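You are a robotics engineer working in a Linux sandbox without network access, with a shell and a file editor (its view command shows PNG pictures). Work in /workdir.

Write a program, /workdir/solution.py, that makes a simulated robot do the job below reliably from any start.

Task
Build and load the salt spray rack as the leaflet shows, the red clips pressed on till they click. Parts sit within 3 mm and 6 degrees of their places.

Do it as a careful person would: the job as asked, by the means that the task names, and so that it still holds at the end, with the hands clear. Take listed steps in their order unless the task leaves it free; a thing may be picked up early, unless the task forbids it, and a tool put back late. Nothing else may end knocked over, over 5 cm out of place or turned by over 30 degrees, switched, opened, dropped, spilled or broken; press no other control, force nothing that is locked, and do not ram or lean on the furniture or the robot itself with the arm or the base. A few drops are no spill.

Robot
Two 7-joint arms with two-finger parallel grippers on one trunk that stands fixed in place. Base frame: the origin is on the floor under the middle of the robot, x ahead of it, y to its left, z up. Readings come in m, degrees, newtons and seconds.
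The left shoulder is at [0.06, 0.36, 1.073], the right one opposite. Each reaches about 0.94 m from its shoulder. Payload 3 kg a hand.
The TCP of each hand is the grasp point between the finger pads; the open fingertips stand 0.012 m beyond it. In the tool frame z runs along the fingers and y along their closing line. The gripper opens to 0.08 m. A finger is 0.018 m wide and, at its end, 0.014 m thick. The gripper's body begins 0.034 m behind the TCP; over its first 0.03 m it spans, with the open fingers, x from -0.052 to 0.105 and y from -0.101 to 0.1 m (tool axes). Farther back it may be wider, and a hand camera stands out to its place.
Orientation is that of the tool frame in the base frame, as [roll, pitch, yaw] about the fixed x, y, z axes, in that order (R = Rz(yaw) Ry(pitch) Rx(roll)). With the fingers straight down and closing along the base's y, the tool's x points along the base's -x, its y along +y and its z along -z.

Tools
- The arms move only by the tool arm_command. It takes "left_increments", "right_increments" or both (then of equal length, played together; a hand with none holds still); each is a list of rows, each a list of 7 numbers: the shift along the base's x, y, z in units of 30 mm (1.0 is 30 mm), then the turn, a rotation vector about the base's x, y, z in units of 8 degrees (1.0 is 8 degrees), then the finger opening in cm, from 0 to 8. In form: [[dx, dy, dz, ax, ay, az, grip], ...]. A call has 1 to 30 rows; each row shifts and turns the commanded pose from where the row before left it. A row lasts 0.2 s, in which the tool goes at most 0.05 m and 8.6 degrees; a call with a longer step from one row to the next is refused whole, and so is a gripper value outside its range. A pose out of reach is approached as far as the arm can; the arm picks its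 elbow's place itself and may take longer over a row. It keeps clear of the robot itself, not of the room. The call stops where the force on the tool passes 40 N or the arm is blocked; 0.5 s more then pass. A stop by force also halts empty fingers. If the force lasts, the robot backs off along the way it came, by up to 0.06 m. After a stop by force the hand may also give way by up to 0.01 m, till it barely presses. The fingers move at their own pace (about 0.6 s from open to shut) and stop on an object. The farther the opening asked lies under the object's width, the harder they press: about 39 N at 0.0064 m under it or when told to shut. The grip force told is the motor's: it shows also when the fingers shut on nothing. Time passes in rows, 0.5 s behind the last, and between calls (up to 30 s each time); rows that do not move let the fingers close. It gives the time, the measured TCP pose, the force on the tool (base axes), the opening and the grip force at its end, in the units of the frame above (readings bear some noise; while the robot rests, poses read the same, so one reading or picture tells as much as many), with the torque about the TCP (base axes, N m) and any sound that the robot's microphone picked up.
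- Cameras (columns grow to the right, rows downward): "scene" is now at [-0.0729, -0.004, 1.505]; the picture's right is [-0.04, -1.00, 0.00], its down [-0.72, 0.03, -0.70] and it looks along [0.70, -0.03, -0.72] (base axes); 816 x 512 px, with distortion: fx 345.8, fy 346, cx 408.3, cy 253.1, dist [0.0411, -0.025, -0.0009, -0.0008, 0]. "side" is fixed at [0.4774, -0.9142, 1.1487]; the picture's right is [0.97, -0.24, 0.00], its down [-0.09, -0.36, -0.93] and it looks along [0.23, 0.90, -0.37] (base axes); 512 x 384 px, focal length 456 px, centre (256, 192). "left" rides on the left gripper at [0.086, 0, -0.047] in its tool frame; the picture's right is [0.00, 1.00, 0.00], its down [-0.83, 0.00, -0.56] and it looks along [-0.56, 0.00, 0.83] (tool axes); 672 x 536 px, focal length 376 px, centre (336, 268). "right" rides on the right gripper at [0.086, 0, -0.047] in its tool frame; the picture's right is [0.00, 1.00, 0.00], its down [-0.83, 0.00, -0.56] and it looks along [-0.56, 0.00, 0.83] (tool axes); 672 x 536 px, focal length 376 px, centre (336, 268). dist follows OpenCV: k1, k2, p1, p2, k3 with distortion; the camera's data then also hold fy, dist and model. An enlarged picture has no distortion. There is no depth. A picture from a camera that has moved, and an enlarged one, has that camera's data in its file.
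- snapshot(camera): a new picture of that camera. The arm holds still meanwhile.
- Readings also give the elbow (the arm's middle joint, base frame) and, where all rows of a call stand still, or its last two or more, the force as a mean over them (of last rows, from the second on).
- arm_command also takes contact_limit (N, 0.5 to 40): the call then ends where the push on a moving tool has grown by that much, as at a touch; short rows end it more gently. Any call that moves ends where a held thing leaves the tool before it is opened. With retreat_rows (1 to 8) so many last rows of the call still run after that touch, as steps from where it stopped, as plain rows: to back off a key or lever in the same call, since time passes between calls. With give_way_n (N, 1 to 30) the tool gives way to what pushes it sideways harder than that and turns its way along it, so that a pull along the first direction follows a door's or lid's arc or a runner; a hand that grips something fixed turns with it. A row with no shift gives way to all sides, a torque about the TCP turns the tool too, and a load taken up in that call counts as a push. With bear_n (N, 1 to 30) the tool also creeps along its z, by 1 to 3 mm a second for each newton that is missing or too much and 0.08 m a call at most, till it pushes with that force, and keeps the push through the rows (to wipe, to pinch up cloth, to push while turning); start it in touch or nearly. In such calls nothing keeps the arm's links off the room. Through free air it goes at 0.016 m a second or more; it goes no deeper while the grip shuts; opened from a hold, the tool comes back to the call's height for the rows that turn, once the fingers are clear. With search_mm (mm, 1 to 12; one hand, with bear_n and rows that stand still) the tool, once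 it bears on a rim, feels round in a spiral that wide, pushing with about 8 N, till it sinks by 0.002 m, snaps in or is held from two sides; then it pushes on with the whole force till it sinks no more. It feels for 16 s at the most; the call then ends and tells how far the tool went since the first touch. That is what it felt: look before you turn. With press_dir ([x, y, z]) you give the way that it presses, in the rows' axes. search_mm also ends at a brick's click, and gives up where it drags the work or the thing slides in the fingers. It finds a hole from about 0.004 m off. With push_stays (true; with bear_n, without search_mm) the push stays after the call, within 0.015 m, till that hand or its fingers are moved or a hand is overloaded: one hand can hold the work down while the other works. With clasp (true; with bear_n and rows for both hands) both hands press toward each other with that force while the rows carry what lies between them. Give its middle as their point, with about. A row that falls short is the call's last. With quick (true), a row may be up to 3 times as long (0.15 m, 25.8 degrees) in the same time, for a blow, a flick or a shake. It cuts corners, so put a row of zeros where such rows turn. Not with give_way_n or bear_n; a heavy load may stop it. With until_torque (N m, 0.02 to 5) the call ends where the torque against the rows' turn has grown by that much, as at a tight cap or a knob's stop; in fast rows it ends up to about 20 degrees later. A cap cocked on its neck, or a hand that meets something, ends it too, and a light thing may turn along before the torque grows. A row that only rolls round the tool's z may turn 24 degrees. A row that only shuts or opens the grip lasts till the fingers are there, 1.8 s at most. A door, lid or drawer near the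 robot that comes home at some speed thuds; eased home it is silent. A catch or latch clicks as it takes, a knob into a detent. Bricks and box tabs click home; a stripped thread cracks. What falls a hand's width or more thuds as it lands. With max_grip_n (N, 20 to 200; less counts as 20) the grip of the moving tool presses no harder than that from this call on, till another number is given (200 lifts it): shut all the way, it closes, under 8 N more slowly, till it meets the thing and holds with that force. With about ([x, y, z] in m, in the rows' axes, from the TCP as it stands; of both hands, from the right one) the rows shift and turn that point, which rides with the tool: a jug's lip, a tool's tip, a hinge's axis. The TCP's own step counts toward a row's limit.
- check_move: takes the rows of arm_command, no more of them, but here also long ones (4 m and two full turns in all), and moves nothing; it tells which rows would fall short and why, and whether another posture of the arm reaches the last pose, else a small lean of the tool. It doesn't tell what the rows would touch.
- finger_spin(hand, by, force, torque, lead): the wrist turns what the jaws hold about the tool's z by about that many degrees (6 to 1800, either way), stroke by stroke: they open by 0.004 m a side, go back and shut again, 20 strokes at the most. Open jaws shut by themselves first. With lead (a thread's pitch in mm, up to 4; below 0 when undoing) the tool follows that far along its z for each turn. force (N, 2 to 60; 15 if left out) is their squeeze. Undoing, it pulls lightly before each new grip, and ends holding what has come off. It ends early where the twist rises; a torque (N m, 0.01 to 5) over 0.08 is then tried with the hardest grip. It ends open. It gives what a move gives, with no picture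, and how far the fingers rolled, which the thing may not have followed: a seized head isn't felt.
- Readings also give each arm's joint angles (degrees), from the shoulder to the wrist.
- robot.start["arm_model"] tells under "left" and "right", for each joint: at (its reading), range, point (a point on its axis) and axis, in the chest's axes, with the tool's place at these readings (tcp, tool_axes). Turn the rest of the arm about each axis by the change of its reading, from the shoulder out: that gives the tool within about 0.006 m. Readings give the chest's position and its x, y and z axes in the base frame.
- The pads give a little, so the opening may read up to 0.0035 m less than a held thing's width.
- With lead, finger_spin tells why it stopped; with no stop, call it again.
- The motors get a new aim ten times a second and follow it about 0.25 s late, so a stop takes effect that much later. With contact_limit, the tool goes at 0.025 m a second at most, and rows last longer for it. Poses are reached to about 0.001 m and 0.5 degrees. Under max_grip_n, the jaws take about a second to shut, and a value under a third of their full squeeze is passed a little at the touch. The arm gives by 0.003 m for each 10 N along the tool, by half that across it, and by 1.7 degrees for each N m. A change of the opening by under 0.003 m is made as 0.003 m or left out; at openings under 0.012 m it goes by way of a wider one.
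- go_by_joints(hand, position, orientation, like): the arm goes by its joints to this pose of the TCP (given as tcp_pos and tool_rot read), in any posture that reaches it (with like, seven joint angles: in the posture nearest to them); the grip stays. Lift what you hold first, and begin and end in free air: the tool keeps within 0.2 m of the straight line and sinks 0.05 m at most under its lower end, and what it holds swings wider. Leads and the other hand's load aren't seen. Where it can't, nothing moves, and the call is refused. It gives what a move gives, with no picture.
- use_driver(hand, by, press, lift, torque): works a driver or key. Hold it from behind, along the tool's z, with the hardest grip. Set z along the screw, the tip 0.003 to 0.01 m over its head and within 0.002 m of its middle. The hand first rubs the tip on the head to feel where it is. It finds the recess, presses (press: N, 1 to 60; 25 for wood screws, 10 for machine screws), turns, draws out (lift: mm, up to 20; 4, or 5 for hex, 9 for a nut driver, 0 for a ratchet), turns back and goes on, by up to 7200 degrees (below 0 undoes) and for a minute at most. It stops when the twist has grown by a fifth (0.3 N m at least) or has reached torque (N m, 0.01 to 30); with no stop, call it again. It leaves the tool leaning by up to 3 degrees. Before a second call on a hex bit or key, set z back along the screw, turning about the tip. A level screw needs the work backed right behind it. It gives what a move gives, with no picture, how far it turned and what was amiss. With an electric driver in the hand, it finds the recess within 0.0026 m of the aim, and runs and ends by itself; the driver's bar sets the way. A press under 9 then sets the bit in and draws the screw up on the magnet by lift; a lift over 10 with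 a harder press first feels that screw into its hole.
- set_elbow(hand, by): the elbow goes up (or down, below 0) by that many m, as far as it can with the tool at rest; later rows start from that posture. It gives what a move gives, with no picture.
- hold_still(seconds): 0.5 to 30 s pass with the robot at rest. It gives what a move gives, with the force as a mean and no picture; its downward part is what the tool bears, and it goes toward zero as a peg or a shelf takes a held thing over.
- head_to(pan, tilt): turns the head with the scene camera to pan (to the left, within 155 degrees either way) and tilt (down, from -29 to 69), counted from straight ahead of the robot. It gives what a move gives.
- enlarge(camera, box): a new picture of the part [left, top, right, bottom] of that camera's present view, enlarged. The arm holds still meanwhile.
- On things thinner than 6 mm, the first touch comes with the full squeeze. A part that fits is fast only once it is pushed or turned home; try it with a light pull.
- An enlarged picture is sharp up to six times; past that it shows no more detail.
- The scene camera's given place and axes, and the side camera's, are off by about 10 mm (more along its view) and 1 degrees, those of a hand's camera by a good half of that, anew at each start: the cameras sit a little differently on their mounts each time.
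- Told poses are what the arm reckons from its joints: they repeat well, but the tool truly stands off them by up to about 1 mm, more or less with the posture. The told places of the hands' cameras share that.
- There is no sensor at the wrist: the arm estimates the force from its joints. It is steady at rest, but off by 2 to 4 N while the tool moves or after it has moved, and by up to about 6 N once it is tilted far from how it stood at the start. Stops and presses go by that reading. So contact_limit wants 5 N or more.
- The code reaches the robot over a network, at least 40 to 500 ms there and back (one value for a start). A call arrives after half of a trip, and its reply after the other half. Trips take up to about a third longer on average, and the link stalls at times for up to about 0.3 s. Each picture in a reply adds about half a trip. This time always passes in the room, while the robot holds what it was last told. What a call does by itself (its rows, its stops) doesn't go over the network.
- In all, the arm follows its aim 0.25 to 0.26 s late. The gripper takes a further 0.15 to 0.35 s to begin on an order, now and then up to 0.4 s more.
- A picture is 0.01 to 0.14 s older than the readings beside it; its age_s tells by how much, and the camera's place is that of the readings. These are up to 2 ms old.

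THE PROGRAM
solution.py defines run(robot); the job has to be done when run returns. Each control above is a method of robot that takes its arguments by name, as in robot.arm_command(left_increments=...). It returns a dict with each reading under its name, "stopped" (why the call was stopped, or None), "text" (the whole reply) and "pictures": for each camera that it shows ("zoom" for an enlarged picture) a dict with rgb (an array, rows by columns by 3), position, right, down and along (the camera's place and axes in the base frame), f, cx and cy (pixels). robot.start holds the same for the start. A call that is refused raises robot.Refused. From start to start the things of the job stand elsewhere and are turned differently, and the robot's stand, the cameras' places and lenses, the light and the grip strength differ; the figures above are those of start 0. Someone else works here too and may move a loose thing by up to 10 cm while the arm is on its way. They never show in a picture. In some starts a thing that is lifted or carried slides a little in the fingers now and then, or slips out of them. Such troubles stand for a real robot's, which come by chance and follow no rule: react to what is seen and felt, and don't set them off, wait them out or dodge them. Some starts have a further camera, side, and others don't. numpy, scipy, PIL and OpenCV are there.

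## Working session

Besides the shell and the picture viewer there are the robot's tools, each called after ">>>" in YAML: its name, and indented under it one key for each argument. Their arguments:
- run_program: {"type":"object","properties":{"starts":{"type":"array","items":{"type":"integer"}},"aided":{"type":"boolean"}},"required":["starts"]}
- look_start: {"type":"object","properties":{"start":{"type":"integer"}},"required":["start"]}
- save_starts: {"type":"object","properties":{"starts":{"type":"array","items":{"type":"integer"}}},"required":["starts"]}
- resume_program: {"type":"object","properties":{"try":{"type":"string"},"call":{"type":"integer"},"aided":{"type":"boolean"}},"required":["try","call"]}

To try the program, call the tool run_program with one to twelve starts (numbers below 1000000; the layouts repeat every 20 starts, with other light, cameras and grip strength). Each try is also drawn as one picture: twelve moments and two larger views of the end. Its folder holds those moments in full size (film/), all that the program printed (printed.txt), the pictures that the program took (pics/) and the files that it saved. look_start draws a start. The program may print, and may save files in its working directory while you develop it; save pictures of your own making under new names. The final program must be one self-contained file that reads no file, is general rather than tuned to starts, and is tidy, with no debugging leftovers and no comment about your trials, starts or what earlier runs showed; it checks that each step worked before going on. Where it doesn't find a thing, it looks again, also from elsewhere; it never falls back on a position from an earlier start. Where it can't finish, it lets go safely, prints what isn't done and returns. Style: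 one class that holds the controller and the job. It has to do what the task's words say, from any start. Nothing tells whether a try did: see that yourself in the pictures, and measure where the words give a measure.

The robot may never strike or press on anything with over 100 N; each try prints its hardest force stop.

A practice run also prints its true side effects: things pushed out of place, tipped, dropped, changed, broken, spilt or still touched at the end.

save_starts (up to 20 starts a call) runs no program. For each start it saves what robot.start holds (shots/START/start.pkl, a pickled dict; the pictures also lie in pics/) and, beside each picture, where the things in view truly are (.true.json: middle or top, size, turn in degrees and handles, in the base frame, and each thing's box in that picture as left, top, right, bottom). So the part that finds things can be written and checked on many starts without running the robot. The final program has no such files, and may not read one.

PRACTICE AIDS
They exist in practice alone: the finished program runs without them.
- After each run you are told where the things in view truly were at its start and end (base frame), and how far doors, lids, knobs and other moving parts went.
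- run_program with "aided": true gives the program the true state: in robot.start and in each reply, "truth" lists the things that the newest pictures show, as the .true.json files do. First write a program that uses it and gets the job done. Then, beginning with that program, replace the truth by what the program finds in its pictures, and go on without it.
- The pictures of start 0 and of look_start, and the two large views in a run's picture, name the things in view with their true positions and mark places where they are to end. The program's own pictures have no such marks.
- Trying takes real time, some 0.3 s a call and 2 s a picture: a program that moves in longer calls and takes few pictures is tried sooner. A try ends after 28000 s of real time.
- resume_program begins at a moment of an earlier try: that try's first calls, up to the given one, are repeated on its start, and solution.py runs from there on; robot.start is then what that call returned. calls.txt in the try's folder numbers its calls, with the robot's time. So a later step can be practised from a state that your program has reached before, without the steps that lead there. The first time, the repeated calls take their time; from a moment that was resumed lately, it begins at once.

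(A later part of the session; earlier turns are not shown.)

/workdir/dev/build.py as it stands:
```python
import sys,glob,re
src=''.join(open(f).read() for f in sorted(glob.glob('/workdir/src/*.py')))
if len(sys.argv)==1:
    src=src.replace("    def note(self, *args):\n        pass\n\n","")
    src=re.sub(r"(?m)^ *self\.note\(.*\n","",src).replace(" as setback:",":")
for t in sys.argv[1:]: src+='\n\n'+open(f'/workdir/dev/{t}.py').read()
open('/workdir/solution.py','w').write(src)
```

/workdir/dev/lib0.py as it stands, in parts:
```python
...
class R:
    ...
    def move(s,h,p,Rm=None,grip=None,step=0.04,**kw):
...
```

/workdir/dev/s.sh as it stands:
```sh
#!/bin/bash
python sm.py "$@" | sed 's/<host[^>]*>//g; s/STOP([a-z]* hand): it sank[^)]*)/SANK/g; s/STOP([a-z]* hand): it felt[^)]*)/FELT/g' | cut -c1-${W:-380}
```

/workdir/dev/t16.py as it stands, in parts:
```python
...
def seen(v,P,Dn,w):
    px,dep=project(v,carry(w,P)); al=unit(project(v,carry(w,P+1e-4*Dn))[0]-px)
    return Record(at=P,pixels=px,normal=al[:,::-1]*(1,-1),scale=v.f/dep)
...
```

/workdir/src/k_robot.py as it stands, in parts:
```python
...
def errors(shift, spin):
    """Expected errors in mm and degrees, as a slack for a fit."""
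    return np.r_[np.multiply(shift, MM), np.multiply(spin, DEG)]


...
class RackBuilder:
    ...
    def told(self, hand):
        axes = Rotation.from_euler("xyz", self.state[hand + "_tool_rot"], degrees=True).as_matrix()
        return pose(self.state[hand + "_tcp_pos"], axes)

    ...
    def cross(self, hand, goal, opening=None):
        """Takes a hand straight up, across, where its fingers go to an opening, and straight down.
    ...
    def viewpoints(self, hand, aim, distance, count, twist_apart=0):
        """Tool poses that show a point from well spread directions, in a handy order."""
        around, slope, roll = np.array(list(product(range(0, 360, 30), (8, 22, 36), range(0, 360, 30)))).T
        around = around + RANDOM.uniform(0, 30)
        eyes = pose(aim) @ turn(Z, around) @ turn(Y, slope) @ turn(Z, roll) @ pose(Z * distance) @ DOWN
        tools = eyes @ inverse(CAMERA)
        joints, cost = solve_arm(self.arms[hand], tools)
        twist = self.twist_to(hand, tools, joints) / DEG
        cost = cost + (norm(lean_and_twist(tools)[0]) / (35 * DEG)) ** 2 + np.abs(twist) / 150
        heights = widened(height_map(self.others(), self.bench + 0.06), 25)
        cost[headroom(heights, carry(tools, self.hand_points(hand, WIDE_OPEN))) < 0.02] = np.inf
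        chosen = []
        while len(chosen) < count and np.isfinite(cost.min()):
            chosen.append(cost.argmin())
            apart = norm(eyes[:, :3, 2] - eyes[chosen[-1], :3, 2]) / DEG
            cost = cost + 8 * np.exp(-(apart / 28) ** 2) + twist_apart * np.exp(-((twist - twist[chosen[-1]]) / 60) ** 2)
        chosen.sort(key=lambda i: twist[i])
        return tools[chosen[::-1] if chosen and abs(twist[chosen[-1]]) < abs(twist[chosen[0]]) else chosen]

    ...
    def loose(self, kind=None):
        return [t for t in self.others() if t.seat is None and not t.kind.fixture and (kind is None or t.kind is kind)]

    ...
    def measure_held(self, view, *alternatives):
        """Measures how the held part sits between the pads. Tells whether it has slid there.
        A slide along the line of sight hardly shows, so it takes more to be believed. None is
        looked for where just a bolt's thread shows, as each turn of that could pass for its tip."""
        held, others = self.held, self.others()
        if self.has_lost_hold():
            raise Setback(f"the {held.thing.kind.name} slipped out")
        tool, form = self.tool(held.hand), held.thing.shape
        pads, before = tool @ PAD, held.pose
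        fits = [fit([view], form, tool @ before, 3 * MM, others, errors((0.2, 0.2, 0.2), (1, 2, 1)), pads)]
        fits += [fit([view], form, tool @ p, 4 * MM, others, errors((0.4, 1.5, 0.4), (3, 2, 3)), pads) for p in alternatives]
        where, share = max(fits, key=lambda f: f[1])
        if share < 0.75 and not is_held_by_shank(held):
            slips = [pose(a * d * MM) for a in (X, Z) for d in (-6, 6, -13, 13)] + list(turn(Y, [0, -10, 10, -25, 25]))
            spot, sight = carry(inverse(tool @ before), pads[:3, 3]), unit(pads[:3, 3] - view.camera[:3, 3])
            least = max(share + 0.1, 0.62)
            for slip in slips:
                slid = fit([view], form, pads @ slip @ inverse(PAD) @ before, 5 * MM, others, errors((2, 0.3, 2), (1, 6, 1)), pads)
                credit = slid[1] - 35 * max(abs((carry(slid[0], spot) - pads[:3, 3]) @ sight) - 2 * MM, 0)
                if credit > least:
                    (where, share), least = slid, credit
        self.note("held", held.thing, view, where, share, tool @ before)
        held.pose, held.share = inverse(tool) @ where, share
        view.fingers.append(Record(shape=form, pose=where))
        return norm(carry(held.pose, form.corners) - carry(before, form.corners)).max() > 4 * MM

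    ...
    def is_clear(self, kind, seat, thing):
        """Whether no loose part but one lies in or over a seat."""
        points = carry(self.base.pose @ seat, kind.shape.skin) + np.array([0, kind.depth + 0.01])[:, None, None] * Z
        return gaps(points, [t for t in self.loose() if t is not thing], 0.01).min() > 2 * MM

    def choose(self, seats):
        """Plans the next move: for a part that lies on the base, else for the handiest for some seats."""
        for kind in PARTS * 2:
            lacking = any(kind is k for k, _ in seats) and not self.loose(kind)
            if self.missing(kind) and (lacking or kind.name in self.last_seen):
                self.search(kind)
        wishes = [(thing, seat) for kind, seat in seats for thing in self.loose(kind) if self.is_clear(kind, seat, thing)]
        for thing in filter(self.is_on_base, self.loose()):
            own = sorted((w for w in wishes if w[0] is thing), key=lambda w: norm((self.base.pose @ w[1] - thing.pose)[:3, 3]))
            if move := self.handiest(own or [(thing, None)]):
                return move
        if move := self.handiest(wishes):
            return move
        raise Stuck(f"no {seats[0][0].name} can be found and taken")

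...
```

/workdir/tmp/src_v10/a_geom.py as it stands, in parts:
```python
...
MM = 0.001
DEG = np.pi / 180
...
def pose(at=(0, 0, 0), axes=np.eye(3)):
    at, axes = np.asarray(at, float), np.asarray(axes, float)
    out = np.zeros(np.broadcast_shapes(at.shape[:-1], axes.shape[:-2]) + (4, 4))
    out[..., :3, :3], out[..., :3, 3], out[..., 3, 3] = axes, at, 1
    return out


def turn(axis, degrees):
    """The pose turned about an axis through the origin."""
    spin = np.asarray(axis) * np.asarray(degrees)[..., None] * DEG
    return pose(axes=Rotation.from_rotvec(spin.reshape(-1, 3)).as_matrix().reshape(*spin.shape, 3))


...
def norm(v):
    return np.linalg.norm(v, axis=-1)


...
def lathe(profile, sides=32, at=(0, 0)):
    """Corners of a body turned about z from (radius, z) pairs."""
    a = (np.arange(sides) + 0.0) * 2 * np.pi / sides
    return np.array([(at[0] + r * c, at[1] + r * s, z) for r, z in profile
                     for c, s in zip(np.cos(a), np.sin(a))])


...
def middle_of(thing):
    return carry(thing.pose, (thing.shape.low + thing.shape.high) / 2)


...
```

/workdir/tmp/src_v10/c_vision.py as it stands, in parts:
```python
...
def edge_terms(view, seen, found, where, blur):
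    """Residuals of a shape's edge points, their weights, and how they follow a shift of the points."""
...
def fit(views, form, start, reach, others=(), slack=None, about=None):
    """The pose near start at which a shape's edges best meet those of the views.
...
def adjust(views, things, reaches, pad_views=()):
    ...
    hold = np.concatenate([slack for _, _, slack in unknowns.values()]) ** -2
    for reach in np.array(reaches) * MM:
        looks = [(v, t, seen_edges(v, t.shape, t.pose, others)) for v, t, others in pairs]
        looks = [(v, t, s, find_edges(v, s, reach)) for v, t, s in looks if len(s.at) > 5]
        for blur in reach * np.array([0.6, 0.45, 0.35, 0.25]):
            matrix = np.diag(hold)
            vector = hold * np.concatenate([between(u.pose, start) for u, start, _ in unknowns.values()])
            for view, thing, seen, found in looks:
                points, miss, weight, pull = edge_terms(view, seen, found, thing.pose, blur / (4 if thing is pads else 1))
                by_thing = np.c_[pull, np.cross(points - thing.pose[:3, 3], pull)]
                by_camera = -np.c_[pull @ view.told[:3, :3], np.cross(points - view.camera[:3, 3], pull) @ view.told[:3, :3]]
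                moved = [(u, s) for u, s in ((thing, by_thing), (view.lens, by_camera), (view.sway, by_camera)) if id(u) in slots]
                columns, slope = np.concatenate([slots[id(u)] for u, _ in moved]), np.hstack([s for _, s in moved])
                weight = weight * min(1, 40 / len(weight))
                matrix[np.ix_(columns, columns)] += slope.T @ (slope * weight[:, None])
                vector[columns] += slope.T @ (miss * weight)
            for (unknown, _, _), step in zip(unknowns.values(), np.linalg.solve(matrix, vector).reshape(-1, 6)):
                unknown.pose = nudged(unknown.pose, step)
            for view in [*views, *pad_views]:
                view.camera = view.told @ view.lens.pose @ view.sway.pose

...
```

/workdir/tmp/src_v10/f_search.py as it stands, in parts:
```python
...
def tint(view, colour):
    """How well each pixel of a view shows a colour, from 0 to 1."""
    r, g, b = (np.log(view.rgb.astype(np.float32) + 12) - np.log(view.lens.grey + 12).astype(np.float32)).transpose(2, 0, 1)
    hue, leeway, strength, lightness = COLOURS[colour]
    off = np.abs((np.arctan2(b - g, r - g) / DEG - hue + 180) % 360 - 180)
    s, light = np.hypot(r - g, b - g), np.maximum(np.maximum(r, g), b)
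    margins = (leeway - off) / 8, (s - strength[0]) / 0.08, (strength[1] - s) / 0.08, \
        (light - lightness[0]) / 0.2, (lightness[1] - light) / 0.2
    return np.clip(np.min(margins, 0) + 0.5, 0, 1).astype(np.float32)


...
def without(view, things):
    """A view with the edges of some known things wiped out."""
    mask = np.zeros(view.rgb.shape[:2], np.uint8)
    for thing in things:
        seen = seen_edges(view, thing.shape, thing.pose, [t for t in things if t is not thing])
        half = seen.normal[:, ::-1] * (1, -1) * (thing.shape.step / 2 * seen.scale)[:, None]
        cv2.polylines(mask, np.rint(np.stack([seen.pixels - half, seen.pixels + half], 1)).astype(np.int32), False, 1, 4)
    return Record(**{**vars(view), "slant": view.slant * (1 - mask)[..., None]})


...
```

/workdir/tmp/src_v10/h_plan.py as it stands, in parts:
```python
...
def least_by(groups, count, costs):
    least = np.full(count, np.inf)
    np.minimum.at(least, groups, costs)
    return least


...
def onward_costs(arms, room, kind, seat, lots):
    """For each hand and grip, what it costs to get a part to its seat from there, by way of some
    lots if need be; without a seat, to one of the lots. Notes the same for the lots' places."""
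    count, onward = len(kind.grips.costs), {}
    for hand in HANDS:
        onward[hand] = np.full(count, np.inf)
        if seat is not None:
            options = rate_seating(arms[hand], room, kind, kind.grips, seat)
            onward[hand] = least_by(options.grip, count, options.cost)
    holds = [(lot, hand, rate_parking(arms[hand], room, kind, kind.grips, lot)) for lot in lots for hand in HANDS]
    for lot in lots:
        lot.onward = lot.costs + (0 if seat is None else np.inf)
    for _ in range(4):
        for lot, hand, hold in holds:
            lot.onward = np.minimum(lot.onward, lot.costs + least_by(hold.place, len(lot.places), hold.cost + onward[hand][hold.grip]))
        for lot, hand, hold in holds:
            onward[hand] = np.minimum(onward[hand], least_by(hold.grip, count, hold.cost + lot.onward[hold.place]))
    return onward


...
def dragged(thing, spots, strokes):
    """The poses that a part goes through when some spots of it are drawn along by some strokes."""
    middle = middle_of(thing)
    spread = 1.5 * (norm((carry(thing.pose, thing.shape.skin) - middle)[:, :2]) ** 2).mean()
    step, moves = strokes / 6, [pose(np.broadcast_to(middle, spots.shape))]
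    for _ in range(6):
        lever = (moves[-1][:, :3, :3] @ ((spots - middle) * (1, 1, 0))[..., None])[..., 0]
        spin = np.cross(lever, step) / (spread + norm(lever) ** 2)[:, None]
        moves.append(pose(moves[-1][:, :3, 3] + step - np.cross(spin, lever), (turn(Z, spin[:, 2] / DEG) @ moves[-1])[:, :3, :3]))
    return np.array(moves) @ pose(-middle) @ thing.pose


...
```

```bash
cd /workdir; python - <<'E'
def sub(p,*pairs):
    s=open(p).read()
    for a,b in pairs:
        assert s.count(a)==1,(p,a)
        s=s.replace(a,b)
    open(p,'w').write(s)
sub('src/c_vision.py',
('''                points, miss, weight, pull = edge_terms(view, seen, found, thing.pose, blur / (4 if thing is pads else 1))
                by_thing = np.c_[pull, np.cross(points - thing.pose[:3, 3], pull)]
                by_camera = -np.c_[pull @ view.told[:3, :3], np.cross(points - view.camera[:3, 3], pull) @ view.told[:3, :3]]
                moved = [(u, s) for u, s in ((thing, by_thing), (view.lens, by_camera), (view.sway, by_camera)) if id(u) in slots]
''','''                leeway, axes = blur / 4 if thing is pads else blur, view.told[:3, :3]
                points, miss, weight, pull = edge_terms(view, seen, found, thing.pose, leeway)
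                by_thing = np.c_[pull, np.cross(points - thing.pose[:3, 3], pull)]
                by_camera = -np.c_[pull @ axes, np.cross(points - view.camera[:3, 3], pull) @ axes]
                moved = [(thing, by_thing)] * (thing is not pads) + [(view.lens, by_camera)] \\
                    + [(view.sway, by_camera)] * (thing is not pads)
'''))
sub('src/f_search.py',
('''    r, g, b = (np.log(view.rgb.astype(np.float32) + 12) - np.log(view.lens.grey + 12).astype(np.float32)).transpose(2, 0, 1)
''','''    grey = view.lens.grey.astype(np.float32)
    r, g, b = np.log((view.rgb.astype(np.float32) + 12) / (grey + 12)).transpose(2, 0, 1)
'''),
('''        cv2.polylines(mask, np.rint(np.stack([seen.pixels - half, seen.pixels + half], 1)).astype(np.int32), False, 1, 4)
''','''        dashes = np.stack([seen.pixels - half, seen.pixels + half], 1)
        cv2.polylines(mask, np.rint(dashes).astype(np.int32), False, 1, 4)
'''))
sub('src/h_plan.py',
('''            lot.onward = np.minimum(lot.onward, lot.costs + least_by(hold.place, len(lot.places), hold.cost + onward[hand][hold.grip]))
''','''            leaving = least_by(hold.place, len(lot.places), hold.cost + onward[hand][hold.grip])
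            lot.onward = np.minimum(lot.onward, lot.costs + leaving)
'''),
('''        moves.append(pose(moves[-1][:, :3, 3] + step - np.cross(spin, lever), (turn(Z, spin[:, 2] / DEG) @ moves[-1])[:, :3, :3]))
''','''        axes = (turn(Z, spin[:, 2] / DEG) @ moves[-1])[:, :3, :3]
        moves.append(pose(moves[-1][:, :3, 3] + step - np.cross(spin, lever), axes))
'''),
('''        middle = middle_of(thing)
        where = pose(middle + move.stroke) @ turn(np.cross(Z, headings[widths.argmin()]), 90) @ pose(-middle) @ thing.pose
''','''        middle, tipping = middle_of(thing), turn(np.cross(Z, headings[widths.argmin()]), 90)
        where = pose(middle + move.stroke) @ tipping @ pose(-middle) @ thing.pose
'''))
sub('src/k_robot.py',
('''            cost = cost + 8 * np.exp(-(apart / 28) ** 2) + twist_apart * np.exp(-((twist - twist[chosen[-1]]) / 60) ** 2)
''','''            cost += 8 * np.exp(-(apart / 28) ** 2) + twist_apart * np.exp(-((twist - twist[chosen[-1]]) / 60) ** 2)
'''),
('''        fits += [fit([view], form, tool @ p, 4 * MM, others, errors((0.4, 1.5, 0.4), (3, 2, 3)), pads) for p in alternatives]
''','''        fits += [fit([view], form, tool @ other, 4 * MM, others, errors((0.4, 1.5, 0.4), (3, 2, 3)), pads)
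                 for other in alternatives]
'''),
('''            least = max(share + 0.1, 0.62)
''','''            least, slack = max(share + 0.1, 0.62), errors((2, 0.3, 2), (1, 6, 1))
'''),
('''5 * MM, others, errors((2, 0.3, 2), (1, 6, 1)), pads)''','''5 * MM, others, slack, pads)'''),
('''        wishes = [(thing, seat) for kind, seat in seats for thing in self.loose(kind) if self.is_clear(kind, seat, thing)]
''','''        wishes = [(t, seat) for kind, seat in seats for t in self.loose(kind) if self.is_clear(kind, seat, t)]
'''),
('''            own = sorted((w for w in wishes if w[0] is thing), key=lambda w: norm((self.base.pose @ w[1] - thing.pose)[:3, 3]))
''','''            own = sorted((wish for wish in wishes if wish[0] is thing),
                         key=lambda wish: norm((self.base.pose @ wish[1] - thing.pose)[:3, 3]))
'''))
sub('src/a_geom.py',("a = (np.arange(sides) + 0.0) * 2 * np.pi / sides","a = np.arange(sides) * 2 * np.pi / sides"))
E
sed -n 140,170p src/c_vision.py; python dev/build.py; cat > dev/lint.py <<'E'
import ast,re,collections
src=open('/workdir/solution.py').read(); t=ast.parse(src)
loads=collections.Counter(n.id for n in ast.walk(t) if isinstance(n,ast.Name) and isinstance(n.ctx,ast.Load)); loads.update(n.attr for n in ast.walk(t) if isinstance(n,ast.Attribute) and isinstance(n.ctx,ast.Load))
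for n in ast.walk(t):
    if isinstance(n,(ast.FunctionDef,ast.ClassDef)) and not loads[n.name] and n.name not in('run','__init__'): print('unused def',n.name)
    if isinstance(n,ast.alias) and not loads[n.asname or n.name]: print('unused import',n.name)
    if isinstance(n,ast.FunctionDef):
        l={m.id for m in ast.walk(n) if isinstance(m,ast.Name) and isinstance(m.ctx,ast.Load)}
        for m in ast.walk(n):
            name=m.id if isinstance(m,ast.Name) and isinstance(m.ctx,ast.Store) else m.arg if isinstance(m,ast.arg) else None
            if name and name not in l and name not in('_','self'): print('unused local',n.name,name)
for n in t.body:
    if isinstance(n,ast.Assign):
        for m in ast.walk(n):
            if isinstance(m,ast.Name) and isinstance(m.ctx,ast.Store) and not loads[m.id] and m.id!='_': print('unused global',m.id)
print('long',[i+1 for i,l in enumerate(src.split('\n')) if len(l)>120])
E
python dev/lint.py
```

```text
    pairs = [(v, t, [o for o in things if o is not t]) for v, t in product(views, things)
             if norm(v.told[:3, 3] - t.pose[:3, 3]) < 0.6] + [(v, pads, []) for v in pad_views]
    unknowns = {id(t): (t, t.pose, (0.05, 0.05, 0.01, 1e-4, 1e-4, 0.3)) for t in things}
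    for view in views:
        unknowns[id(view.lens)] = view.lens, np.eye(4), np.repeat([6 * MM, 0.7 * DEG], 3)
        unknowns[id(view.sway)] = view.sway, np.eye(4), np.repeat([0.6 * MM, 0.1 * DEG], 3)
    slots = {key: 6 * i + np.arange(6) for i, key in enumerate(unknowns)}
    hold = np.concatenate([slack for _, _, slack in unknowns.values()]) ** -2
    for reach in np.array(reaches) * MM:
        looks = [(v, t, seen_edges(v, t.shape, t.pose, others)) for v, t, others in pairs]
        looks = [(v, t, s, find_edges(v, s, reach)) for v, t, s in looks if len(s.at) > 5]
        for blur in reach * np.array([0.6, 0.45, 0.35, 0.25]):
            matrix = np.diag(hold)
            vector = hold * np.concatenate([between(u.pose, start) for u, start, _ in unknowns.values()])
            for view, thing, seen, found in looks:
                leeway, axes = blur / 4 if thing is pads else blur, view.told[:3, :3]
                points, miss, weight, pull = edge_terms(view, seen, found, thing.pose, leeway)
                by_thing = np.c_[pull, np.cross(points - thing.pose[:3, 3], pull)]
                by_camera = -np.c_[pull @ axes, np.cross(points - view.camera[:3, 3], pull) @ axes]
                moved = [(thing, by_thing)] * (thing is not pads) + [(view.lens, by_camera)] \
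                    + [(view.sway, by_camera)] * (thing is not pads)
                columns, slope = np.concatenate([slots[id(u)] for u, _ in moved]), np.hstack([s for _, s in moved])
                weight = weight * min(1, 40 / len(weight))
                matrix[np.ix_(columns, columns)] += slope.T @ (slope * weight[:, None])
                vector[columns] += slope.T @ (miss * weight)
            for (unknown, _, _), step in zip(unknowns.values(), np.linalg.solve(matrix, vector).reshape(-1, 6)):
                unknown.pose = nudged(unknown.pose, step)
            for view in [*views, *pad_views]:
                view.camera = view.told @ view.lens.pose @ view.sway.pose


long []
```

```bash
cd /workdir; python - <<'E'
p='src/c_vision.py'; s=open(p).read()
a='''                moved = [(thing, by_thing)] * (thing is not pads) + [(view.lens, by_camera)] \\
                    + [(view.sway, by_camera)] * (thing is not pads)
'''
b='''                movers = (thing, by_thing), (view.lens, by_camera), (view.sway, by_camera)
                moved = [(u, s) for u, s in movers if id(u) in slots]
'''
assert a in s; open(p,'w').write(s.replace(a,b))
E
python dev/build.py; python dev/lint.py; python dev/build.py tail_dev; cat tmp/cfg.json; cp -r src tmp/src_v11
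```

```text
long []
{}
```

>>> run_program:
  starts: [141,148,153,154,156,158,146,149]

```text
start 141: the program ran to its end; ended at 901 s after 391 calls; force stops 0; side effects: none; picture: runs/037_start141/film.png
truly, at the start (base frame, m): rack cheek middle [0.695, 0.272, 0.785], turned -95.0 degrees; hanger bar middle [0.797, 0.178, 0.764], turned -95.0 degrees; rack cheek middle [0.689, 0.207, 0.785], turned -95.0 degrees; hanger bar middle [0.927, 0.231, 0.746], turned 109.0 degrees; zinc sample bolt middle [0.919, -0.424, 0.766], turned 91.0 degrees; zinc sample bolt middle [0.727, -0.469, 0.774], turned -15.0 degrees; passivated sample bolt middle [0.693, -0.244, 0.766], turned 44.0 degrees; passivated sample bolt middle [0.715, -0.29, 0.774], turned -90.0 degrees; oxide sample bolt middle [0.696, -0.365, 0.774], turned 5.0 degrees; oxide sample bolt middle [0.827, -0.443, 0.774], turned 20.0 degrees; fog collector middle [0.785, -0.29, 0.778], turned -90.0 degrees; fog funnel middle [0.905, -0.347, 0.757], turned -20.0 degrees; reference panel middle [0.785, -0.428, 0.783], turned -90.0 degrees; locking clip middle [0.659, 0.337, 0.748], turned -85.0 degrees; locking clip middle [0.629, 0.004, 0.748], turned 132.0 degrees; frame board middle [0.752, 0.182, 0.751], turned -95.0 degrees
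truly, at the end (base frame, m): rack cheek middle [0.818, -0.015, 0.791], turned -90.0 degrees; hanger bar middle [0.793, -0.099, 0.822], turned -90.0 degrees; rack cheek middle [0.818, -0.185, 0.791], turned -90.0 degrees; hanger bar middle [0.845, -0.101, 0.822], turned 90.0 degrees; zinc sample bolt middle [0.793, -0.05, 0.81], turned 29.0 degrees; zinc sample bolt middle [0.844, -0.051, 0.81], turned 30.0 degrees; passivated sample bolt middle [0.793, -0.099, 0.81], turned 90.0 degrees; passivated sample bolt middle [0.845, -0.1, 0.81], turned 90.0 degrees; oxide sample bolt middle [0.793, -0.149, 0.81], turned -30.0 degrees; oxide sample bolt middle [0.845, -0.151, 0.81], turned 90.0 degrees; fog collector middle [0.73, -0.03, 0.784], turned 33.0 degrees; fog funnel middle [0.73, -0.03, 0.811], turned 45.0 degrees; reference panel middle [0.736, -0.155, 0.79], turned -90.0 degrees; locking clip middle [0.818, -0.015, 0.83], turned 90.0 degrees; locking clip middle [0.818, -0.185, 0.83], turned -90.0 degrees
survey done, missing []
SETBACK #137 the hand was stopped on its way
SETBACK #215 the zinc bolt slid in the fingers
SETBACK #219 the zinc bolt slid in the fingers
SETBACK #231 the zinc bolt did not come up
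seated 15 of 15, calls 391, sim 901 s, real 1354 s

start 148: the program ran to its end; ended at 677 s after 308 calls; force stops 0; side effects: none; picture: runs/037_start148/film.png
truly, at the start (base frame, m): rack cheek middle [0.608, 0.349, 0.785], turned -83.0 degrees; hanger bar middle [0.729, 0.326, 0.764], turned -86.0 degrees; rack cheek middle [0.617, 0.285, 0.785], turned -83.0 degrees; hanger bar middle [0.879, 0.223, 0.746], turned 91.0 degrees; zinc sample bolt middle [0.551, -0.315, 0.766], turned 163.0 degrees; zinc sample bolt middle [0.636, -0.343, 0.774], turned -53.0 degrees; passivated sample bolt middle [0.55, -0.181, 0.766], turned 3.0 degrees; passivated sample bolt middle [0.656, -0.142, 0.753], turned 173.0 degrees; oxide sample bolt middle [0.681, -0.239, 0.774], turned 5.0 degrees; oxide sample bolt middle [0.79, -0.335, 0.774], turned -116.0 degrees; fog collector middle [0.738, -0.152, 0.778], turned 124.0 degrees; fog funnel middle [0.786, -0.23, 0.779], turned 9.0 degrees; reference panel middle [0.735, -0.328, 0.783], turned -90.0 degrees; locking clip middle [0.529, 0.249, 0.75], turned -160.0 degrees; locking clip middle [0.574, -0.007, 0.748], turned -84.0 degrees; specimen board middle [0.7, -0.26, 0.756], turned -90.0 degrees
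truly, at the end (base frame, m): rack cheek middle [0.768, -0.085, 0.791], turned 90.0 degrees; hanger bar middle [0.794, 0.0, 0.822], turned 90.0 degrees; rack cheek middle [0.768, 0.085, 0.791], turned 90.0 degrees; hanger bar middle [0.742, 0.0, 0.822], turned 90.0 degrees; zinc sample bolt middle [0.794, 0.05, 0.81], turned 149.0 degrees; zinc sample bolt middle [0.741, 0.05, 0.81], turned 146.0 degrees; passivated sample bolt middle [0.794, 0.0, 0.81], turned -150.0 degrees; passivated sample bolt middle [0.742, 0.0, 0.81], turned -150.0 degrees; oxide sample bolt middle [0.794, -0.051, 0.81], turned 30.0 degrees; oxide sample bolt middle [0.775, -0.139, 0.748], turned 95.0 degrees; fog collector middle [0.73, -0.153, 0.778], turned 130.0 degrees; fog funnel middle [0.786, -0.23, 0.779], turned 9.0 degrees; reference panel middle [0.735, -0.328, 0.783], turned -90.0 degrees; locking clip middle [0.768, 0.085, 0.83], turned 90.0 degrees; locking clip middle [0.768, -0.085, 0.83], turned 90.0 degrees
survey done, missing []
SETBACK #79 the bar did not come up
SETBACK #92 the bar did not come up
SETBACK #230 the hand was stopped on its way
SETBACK #261 the hand was stopped on its way
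STUCK no black bolt can be found and taken
seated 11 of 15, calls 308, sim 677 s, real 965 s

start 153: the program ran to its end; ended at 1058 s after 411 calls; force stops 0; side effects: none; picture: runs/037_start153/film.png
truly, at the start (base frame, m): rack cheek middle [0.627, 0.286, 0.785], turned -90.0 degrees; hanger bar middle [0.737, 0.201, 0.764], turned -90.0 degrees; rack cheek middle [0.627, 0.221, 0.785], turned -90.0 degrees; hanger bar middle [0.902, 0.166, 0.746], turned 96.0 degrees; zinc sample bolt middle [0.573, -0.36, 0.774], turned -17.0 degrees; zinc sample bolt middle [0.741, -0.435, 0.766], turned 126.0 degrees; passivated sample bolt middle [0.592, -0.203, 0.774], turned 129.0 degrees; passivated sample bolt middle [0.665, -0.24, 0.774], turned -90.0 degrees; oxide sample bolt middle [0.665, -0.31, 0.774], turned -90.0 degrees; oxide sample bolt middle [0.785, -0.458, 0.748], turned -3.0 degrees; fog collector middle [0.712, -0.242, 0.778], turned -145.0 degrees; fog funnel middle [0.624, -0.471, 0.771], turned -130.0 degrees; reference panel middle [0.735, -0.378, 0.783], turned -90.0 degrees; locking clip middle [0.803, 0.207, 0.756], turned 131.0 degrees; locking clip middle [0.58, 0.027, 0.748], turned -26.0 degrees; frame board middle [0.692, 0.201, 0.751], turned -90.0 degrees
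truly, at the end (base frame, m): rack cheek middle [0.767, 0.034, 0.791], turned -90.0 degrees; hanger bar middle [0.792, -0.052, 0.822], turned 90.0 degrees; rack cheek middle [0.766, -0.137, 0.791], turned -90.0 degrees; hanger bar middle [0.74, -0.052, 0.822], turned 90.0 degrees; zinc sample bolt middle [0.792, -0.003, 0.81], turned 29.0 degrees; zinc sample bolt middle [0.74, -0.002, 0.81], turned -90.0 degrees; passivated sample bolt middle [0.741, -0.052, 0.81], turned 90.0 degrees; passivated sample bolt middle [0.792, -0.052, 0.81], turned 150.0 degrees; oxide sample bolt middle [0.792, -0.102, 0.81], turned 150.0 degrees; oxide sample bolt middle [0.74, -0.101, 0.81], turned 150.0 degrees; fog collector middle [0.679, 0.019, 0.784], turned -9.0 degrees; fog funnel middle [0.679, 0.019, 0.81], turned 51.0 degrees; reference panel middle [0.684, -0.106, 0.79], turned 90.0 degrees; locking clip middle [0.767, 0.034, 0.83], turned -90.0 degrees; locking clip middle [0.766, -0.137, 0.83], turned 90.0 degrees; specimen board middle [0.7, -0.31, 0.756], turned -90.0 degrees
survey done, missing []
SETBACK #60 the cheek did not go in
SETBACK #69 the cheek did not go in
SETBACK #78 the cheek did not go in
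SETBACK #123 the bar did not come up
seated 15 of 15, calls 411, sim 1058 s, real 1526 s

start 154: the program ran to its end; ended at 992 s after 380 calls; force stops 0; side effects: none; picture: runs/037_start154/film.png
truly, at the start (base frame, m): rack cheek middle [0.677, 0.426, 0.785], turned -85.0 degrees; hanger bar middle [0.794, 0.351, 0.764], turned -85.0 degrees; rack cheek middle [0.683, 0.362, 0.785], turned -85.0 degrees; hanger bar middle [0.935, 0.327, 0.746], turned 75.0 degrees; zinc sample bolt middle [0.815, -0.273, 0.774], turned 66.0 degrees; zinc sample bolt middle [0.685, -0.311, 0.774], turned -16.0 degrees; passivated sample bolt middle [0.672, -0.149, 0.774], turned -8.0 degrees; passivated sample bolt middle [0.715, -0.14, 0.774], turned -90.0 degrees; oxide sample bolt middle [0.732, -0.244, 0.774], turned 93.0 degrees; oxide sample bolt middle [0.593, -0.081, 0.766], turned -93.0 degrees; fog collector middle [0.761, -0.114, 0.778], turned 2.0 degrees; fog funnel middle [0.893, -0.252, 0.757], turned 176.0 degrees; reference panel middle [0.785, -0.278, 0.783], turned -90.0 degrees; locking clip middle [0.608, 0.275, 0.752], turned -175.0 degrees; locking clip middle [0.635, 0.177, 0.748], turned 91.0 degrees; frame board middle [0.75, 0.347, 0.751], turned -85.0 degrees
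truly, at the end (base frame, m): rack cheek middle [0.818, 0.135, 0.791], turned 90.0 degrees; hanger bar middle [0.843, 0.05, 0.822], turned 90.0 degrees; rack cheek middle [0.818, -0.035, 0.791], turned 90.0 degrees; hanger bar middle [0.791, 0.049, 0.822], turned 90.0 degrees; zinc sample bolt middle [0.843, 0.101, 0.81], turned 89.0 degrees; zinc sample bolt middle [0.791, 0.099, 0.81], turned 29.0 degrees; passivated sample bolt middle [0.843, 0.05, 0.81], turned -30.0 degrees; passivated sample bolt middle [0.792, 0.049, 0.81], turned -150.0 degrees; oxide sample bolt middle [0.843, 0.0, 0.81], turned 149.0 degrees; oxide sample bolt middle [0.791, -0.001, 0.81], turned 150.0 degrees; fog collector middle [0.73, 0.12, 0.784], turned -25.0 degrees; fog funnel middle [0.73, 0.12, 0.811], turned 165.0 degrees; reference panel middle [0.735, -0.005, 0.79], turned -90.0 degrees; locking clip middle [0.818, 0.135, 0.83], turned 90.0 degrees; locking clip middle [0.818, -0.035, 0.83], turned -90.0 degrees
survey done, missing []
seated 15 of 15, calls 380, sim 992 s, real 1347 s

start 156: the program ran to its end; ended at 1382 s after 497 calls; force stops 0; side effects: none; picture: runs/037_start156/film.png
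truly, at the start (base frame, m): rack cheek middle [0.687, 0.332, 0.785], turned -82.0 degrees; hanger bar middle [0.807, 0.262, 0.764], turned -82.0 degrees; rack cheek middle [0.696, 0.267, 0.785], turned -82.0 degrees; hanger bar middle [0.904, 0.25, 0.751], turned -82.0 degrees; zinc sample bolt middle [0.619, -0.47, 0.766], turned -172.0 degrees; zinc sample bolt middle [0.751, -0.448, 0.766], turned -45.0 degrees; passivated sample bolt middle [0.655, -0.24, 0.774], turned -90.0 degrees; passivated sample bolt middle [0.715, -0.24, 0.774], turned -90.0 degrees; oxide sample bolt middle [0.797, -0.307, 0.774], turned -101.0 degrees; oxide sample bolt middle [0.677, -0.472, 0.766], turned 180.0 degrees; fog collector middle [0.752, -0.174, 0.767], turned -163.0 degrees; fog funnel middle [0.896, -0.299, 0.771], turned 50.0 degrees; reference panel middle [0.785, -0.378, 0.783], turned -90.0 degrees; locking clip middle [0.612, 0.253, 0.748], turned 1.0 degrees; locking clip middle [0.636, -0.142, 0.748], turned -12.0 degrees; frame board middle [0.763, 0.256, 0.751], turned -82.0 degrees
truly, at the end (base frame, m): rack cheek middle [0.818, 0.035, 0.792], turned -90.0 degrees; hanger bar middle [0.792, -0.051, 0.823], turned -90.0 degrees; rack cheek middle [0.818, -0.135, 0.791], turned -90.0 degrees; hanger bar middle [0.844, -0.05, 0.823], turned 90.0 degrees; zinc sample bolt middle [0.619, -0.47, 0.766], turned -172.0 degrees; zinc sample bolt middle [0.751, -0.448, 0.766], turned -45.0 degrees; passivated sample bolt middle [0.655, -0.24, 0.774], turned -90.0 degrees; passivated sample bolt middle [0.715, -0.24, 0.774], turned -90.0 degrees; oxide sample bolt middle [0.797, -0.307, 0.774], turned -101.0 degrees; oxide sample bolt middle [0.677, -0.472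, 0.766], turned 180.0 degrees; fog collector middle [0.717, -0.512, 0.77], turned -137.0 degrees; fog funnel middle [0.896, -0.299, 0.771], turned 50.0 degrees; reference panel middle [0.785, -0.378, 0.783], turned -90.0 degrees; locking clip middle [0.726, 0.347, 0.791], turned 119.0 degrees; locking clip middle [0.818, -0.135, 0.83], turned -90.0 degrees
survey done, missing []
SETBACK #81 the cheek is not where it was
SETBACK #97 the cheek is not where it was
SETBACK #133 the bar did not come up
SETBACK #339 the clip could go nowhere in that grip
SETBACK #344 the clip is not where it was
SETBACK #428 the clip is not where it was
STUCK no clip can be found and taken
seated 5 of 15, calls 497, sim 1382 s, real 1833 s

start 158: the program ran to its end; ended at 931 s after 400 calls; force stops 0; side effects: none; picture: runs/037_start158/film.png
truly, at the start (base frame, m): rack cheek middle [0.695, 0.25, 0.785], turned -90.0 degrees; hanger bar middle [0.787, 0.147, 0.764], turned 101.0 degrees; rack cheek middle [0.695, 0.185, 0.785], turned -90.0 degrees; hanger bar middle [0.898, 0.139, 0.751], turned 90.0 degrees; zinc sample bolt middle [0.852, -0.505, 0.766], turned -22.0 degrees; zinc sample bolt middle [0.688, -0.491, 0.766], turned -2.0 degrees; passivated sample bolt middle [0.631, -0.268, 0.774], turned 37.0 degrees; passivated sample bolt middle [0.767, -0.232, 0.759], turned -180.0 degrees; oxide sample bolt middle [0.725, -0.322, 0.774], turned -29.0 degrees; oxide sample bolt middle [0.851, -0.418, 0.774], turned 46.0 degrees; fog collector middle [0.785, -0.29, 0.778], turned -90.0 degrees; fog funnel middle [0.937, -0.308, 0.771], turned 27.0 degrees; reference panel middle [0.785, -0.428, 0.783], turned -90.0 degrees; locking clip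 middle [0.789, 0.315, 0.748], turned -127.0 degrees; locking clip middle [0.621, 0.065, 0.754], turned 180.0 degrees; frame board middle [0.76, 0.165, 0.751], turned -90.0 degrees
truly, at the end (base frame, m): rack cheek middle [0.818, -0.015, 0.791], turned -90.0 degrees; hanger bar middle [0.793, -0.1, 0.822], turned 90.0 degrees; rack cheek middle [0.819, -0.185, 0.791], turned -90.0 degrees; hanger bar middle [0.844, -0.1, 0.822], turned -90.0 degrees; zinc sample bolt middle [0.793, -0.05, 0.81], turned 30.0 degrees; zinc sample bolt middle [0.844, -0.049, 0.81], turned 149.0 degrees; passivated sample bolt middle [0.844, -0.1, 0.81], turned -150.0 degrees; passivated sample bolt middle [0.794, -0.1, 0.81], turned 150.0 degrees; oxide sample bolt middle [0.845, -0.15, 0.81], turned -150.0 degrees; oxide sample bolt middle [0.793, -0.15, 0.81], turned 91.0 degrees; fog collector middle [0.73, -0.03, 0.784], turned 41.0 degrees; fog funnel middle [0.729, -0.03, 0.811], turned 56.0 degrees; reference panel middle [0.736, -0.155, 0.79], turned -90.0 degrees; locking clip middle [0.818, -0.015, 0.83], turned 90.0 degrees; locking clip middle [0.819, -0.185, 0.83], turned 90.0 degrees
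survey done, missing []
SETBACK #211 the clip is not where it was
seated 15 of 15, calls 400, sim 931 s, real 1357 s

start 146: the program ran to its end; ended at 774 s after 307 calls; force stops 0; side effects: none; picture: runs/037_start146/film.png
truly, at the start (base frame, m): rack cheek middle [0.695, 0.35, 0.785], turned -90.0 degrees; hanger bar middle [0.805, 0.265, 0.764], turned -90.0 degrees; rack cheek middle [0.695, 0.285, 0.785], turned -90.0 degrees; hanger bar middle [0.905, 0.219, 0.753], turned -53.0 degrees; zinc sample bolt middle [0.679, -0.382, 0.766], turned -117.0 degrees; zinc sample bolt middle [0.69, -0.313, 0.774], turned -29.0 degrees; passivated sample bolt middle [0.64, -0.161, 0.774], turned -132.0 degrees; passivated sample bolt middle [0.788, -0.203, 0.774], turned 10.0 degrees; oxide sample bolt middle [0.707, -0.229, 0.774], turned 41.0 degrees; oxide sample bolt middle [0.628, -0.402, 0.766], turned 164.0 degrees; fog collector middle [0.757, -0.159, 0.778], turned 100.0 degrees; fog funnel middle [0.845, -0.322, 0.779], turned -177.0 degrees; reference panel middle [0.785, -0.328, 0.783], turned -90.0 degrees; locking clip middle [0.741, 0.423, 0.748], turned 68.0 degrees; locking clip middle [0.692, 0.132, 0.75], turned -91.0 degrees; frame board middle [0.76, 0.265, 0.751], turned -90.0 degrees
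truly, at the end (base frame, m): rack cheek middle [0.819, 0.085, 0.791], turned -90.0 degrees; hanger bar middle [0.844, 0.0, 0.822], turned -90.0 degrees; rack cheek middle [0.818, -0.085, 0.791], turned 90.0 degrees; hanger bar middle [0.792, 0.0, 0.822], turned -90.0 degrees; zinc sample bolt middle [0.844, 0.05, 0.81], turned 91.0 degrees; zinc sample bolt middle [0.793, 0.05, 0.81], turned 31.0 degrees; passivated sample bolt middle [0.843, 0.0, 0.81], turned -90.0 degrees; passivated sample bolt middle [0.793, 0.0, 0.81], turned 30.0 degrees; oxide sample bolt middle [0.844, -0.05, 0.81], turned 90.0 degrees; oxide sample bolt middle [0.793, -0.051, 0.81], turned 91.0 degrees; fog collector middle [0.757, -0.159, 0.778], turned 100.0 degrees; fog funnel middle [0.845, -0.322, 0.779], turned -177.0 degrees; reference panel middle [0.785, -0.328, 0.783], turned -90.0 degrees; locking clip middle [0.818, -0.085, 0.83], turned -91.0 degrees; locking clip middle [0.819, 0.085, 0.83], turned 90.0 degrees
survey done, missing []
STUCK no panel can be found and taken
seated 12 of 15, calls 307, sim 774 s, real 1079 s

start 149: the program ran to its end; ended at 858 s after 411 calls; force stops 0; side effects: none; picture: runs/037_start149/film.png
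truly, at the start (base frame, m): rack cheek middle [0.661, 0.305, 0.785], turned -84.0 degrees; hanger bar middle [0.779, 0.232, 0.764], turned -84.0 degrees; rack cheek middle [0.667, 0.24, 0.785], turned -84.0 degrees; hanger bar middle [0.881, 0.242, 0.757], turned 126.0 degrees; zinc sample bolt middle [0.587, -0.292, 0.766], turned -45.0 degrees; zinc sample bolt middle [0.74, -0.369, 0.774], turned 161.0 degrees; passivated sample bolt middle [0.633, -0.178, 0.766], turned 40.0 degrees; passivated sample bolt middle [0.736, -0.254, 0.774], turned -117.0 degrees; oxide sample bolt middle [0.769, -0.304, 0.774], turned 160.0 degrees; oxide sample bolt middle [0.831, -0.37, 0.774], turned -162.0 degrees; fog collector middle [0.785, -0.24, 0.778], turned -90.0 degrees; fog funnel middle [0.946, -0.275, 0.771], turned -79.0 degrees; reference panel middle [0.785, -0.378, 0.783], turned -90.0 degrees; locking clip middle [0.78, 0.366, 0.748], turned 71.0 degrees; locking clip middle [0.631, -0.032, 0.748], turned 160.0 degrees; frame board middle [0.734, 0.227, 0.751], turned -84.0 degrees
truly, at the end (base frame, m): rack cheek middle [0.817, 0.035, 0.791], turned 90.0 degrees; hanger bar middle [0.843, -0.05, 0.822], turned -90.0 degrees; rack cheek middle [0.817, -0.135, 0.791], turned -90.0 degrees; hanger bar middle [0.791, -0.05, 0.822], turned 90.0 degrees; zinc sample bolt middle [0.844, 0.0, 0.81], turned -30.0 degrees; zinc sample bolt middle [0.791, 0.0, 0.81], turned -149.0 degrees; passivated sample bolt middle [0.844, -0.05, 0.81], turned -149.0 degrees; passivated sample bolt middle [0.791, -0.05, 0.81], turned 30.0 degrees; oxide sample bolt middle [0.843, -0.101, 0.81], turned -150.0 degrees; oxide sample bolt middle [0.791, -0.1, 0.81], turned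 -89.0 degrees; fog collector middle [0.729, 0.02, 0.784], turned 65.0 degrees; fog funnel middle [0.729, 0.02, 0.811], turned -48.0 degrees; reference panel middle [0.735, -0.105, 0.79], turned -90.0 degrees; locking clip middle [0.817, 0.035, 0.83], turned -90.0 degrees; locking clip middle [0.817, -0.135, 0.83], turned -90.0 degrees
survey done, missing []
SETBACK #133 the bar did not go in
SETBACK #137 the bar slid in the fingers
SETBACK #370 the collector did not go in
SETBACK #378 the collector did not go in
seated 15 of 15, calls 411, sim 858 s, real 1374 s
```

```bash
cd /workdir/dev; W=700 ./s.sh 037_start148 | tail -8; W=900 ./s.sh 037_start156 all; W=500 ./s.sh 037_start146 | tail -5
```

```text
#115 l bar c10.3 l13 g8 (0.879,0.248) <held 0.93 0.4mm 8deg> | seat l13 
#205 l yellow bolt c2.2 l10 (0.55,-0.182) <confirm 0.91 1.0mm 23deg> | seat l10
#220 r black bolt c2.3 l15 (0.79,-0.336) | seat l15 THUD LEFT@[0.7931, -0.1296, 0.9125] SETBACK #230 the hand was stopped on its way
#231 <recheck funnel share 0.56> <recheck collector share 0.24> r black bolt c2.4 l15 (0.681,-0.241) | seat l15 <base 0.82 1.8mm 0deg>
#252 r yellow bolt c30.6 l24 (0.653,-0.14) | park l18 (0.65,-0.464) LEFT@[0.6515, -0.4635, 0.7844] SETBACK #261 the hand was stopped on its way
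#262 r zinc bolt c3.5 l15 (0.637,-0.345) | seat l15 <sits zinc bolt 0.83 1.3mm 4deg>
#283 r yellow bolt c12.9 l46 (0.65,-0.456) | seat l40 <sits yellow bolt 0.87 0.4mm 3deg>
#306 STUCK no black bolt can be found and taken seated 11 of 15, calls 308, sim 677 s, real 965 s
== 037_start156
 survey done, missing []
#47 r collector c10.0 l27 (0.746,-0.154) | park l40 (0.715,-0.511)
#60 r cheek c7.5 l40 (0.662,0.265) <held 0.84 1.8mm 3deg> | seat l37 short 3.5
#76 l cheek c0.7 l20 (0.686,0.334) <confirm 0.50 2.3mm 1deg> SETBACK #81 the cheek is not where it was
#82 <recheck frame board share 0.44> <recheck bar share 0.53> <recheck clip share 0.31> l cheek c0.7 l18 (0.708,0.535) <confirm 0.09 0.6mm 0deg> SETBACK #97 the cheek is not where it was
#98 <recheck bar share 0.46> <recheck bar share 0.54> l cheek c2.2 l20 (0.687,0.326) <confirm 0.80 4.6mm 5deg> <held 0.95 4.9mm 4deg> | seat l16 <base 0.89 2.2mm 0deg> short 3.4
#127 l bar c2.2 l21 (0.804,0.289) <confirm 0.88 8.3mm 4deg> LEFT@[0.8061, 0.2966, 0.8003] SETBACK #133 the bar did not come up
#134 <recheck frame board share 0.22> <recheck bar share 0.26> l bar c4.0 l30 (0.814,0.268) <confirm 0.94 4.4mm 1deg> <held 0.92 2.0mm 2deg> | seat l30 <base 0.87 4.5mm 0deg> 
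#163 DRAG l bar cost 202 [0.921 0.301 0.769] [-20.  -4.   0.] l30 <confirm 0.59 2.2mm 0deg>
#169 <recheck frame board share 0.33> DRAG l bar cost 19 [0.89  0.327 0.777] [-8. 21.  0.] l39
#187 <recheck frame board share 0.34> DRAG l bar cost 97 [0.884 0.323 0.782] [-22.  -1.   0.] l28
#206 <recheck frame board share 0.45> <recheck clip share 0.22> DRAG l bar cost 137 [0.9   0.249 0.768] [-44.  63.   0.] l34 <confirm 0.59 0.8mm 3deg>
#224 <recheck frame board share 0.27> <recheck clip share 0.47> <recheck frame board share 0.47> <recheck clip share 0.20> l bar c35.9 l31 g4 (0.837,0.404) <held 0.90 3.1mm 3deg> | park l32 (0.604,0.093)
#264 r bar c5.5 l30 (0.607,0.073) | seat l30 <base 0.89 4.2mm 0deg> 
#282 r clip c21.7 l40 (0.646,-0.114) | park l51 (0.629,0.046)
#296 r clip c4.9 l50 (0.638,0.041) | seat l40 snap(Fz 2.3)
#312 l clip c27.6 l39 (0.579,0.272) <held 0.85 6.1mm 6deg> | park l56 (0.713,0.362)
#327 l clip c5.9 l45 (0.718,0.346) <confirm 0.83 4.0mm 1deg> <held 0.68 4.0mm 13deg> | NONE SETBACK #339 the clip could go nowhere in that grip
#340 l clip c15.5 l17 (0.724,0.343) <confirm 0.31 2.8mm 3deg> SETBACK #344 the clip is not where it was
#345 <recheck frame board share 0.50> <recheck frame board share 0.50> <recheck frame board share 0.37> <recheck specimen board share 0.32> DRAG r clip cost 41 [ 0.763 -0.095  0.82 ] [-62.  -1.   0.] l2 <confirm 0.03 0.4mm 1deg> SETBACK #428 the clip is not where it was
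#429 <recheck frame board share 0.45> <recheck frame board share 0.58> STUCK no clip can be found and taken seated 5 of 15, calls 497, sim 1382 s, real 1833 s
#206 l yellow bolt c3.6 l25 (0.638,-0.159) <confirm 0.93 3.9mm 3deg> | seat l28 <base 0.67 2.1mm 0deg>
#223 r black bolt c3.5 l25 (0.705,-0.229) | seat l25 <base 0.62 2.0mm 0deg>
#240 r zinc bolt c4.2 l19 (0.688,-0.314) <confirm 0.72 2.5mm 3deg> <held 0.85 2.3mm 3deg> | seat l17
#283 DRAG r panel cost 52 [0.654 0.132 0.761] [   5. -143.    0.] l23 <confirm 0.43 2.0mm 1deg>
#289 <recheck frame board share 0.55> STUCK no panel can be found and taken seated 12 of 15, calls 307, sim 774 s, real 1079 s
```

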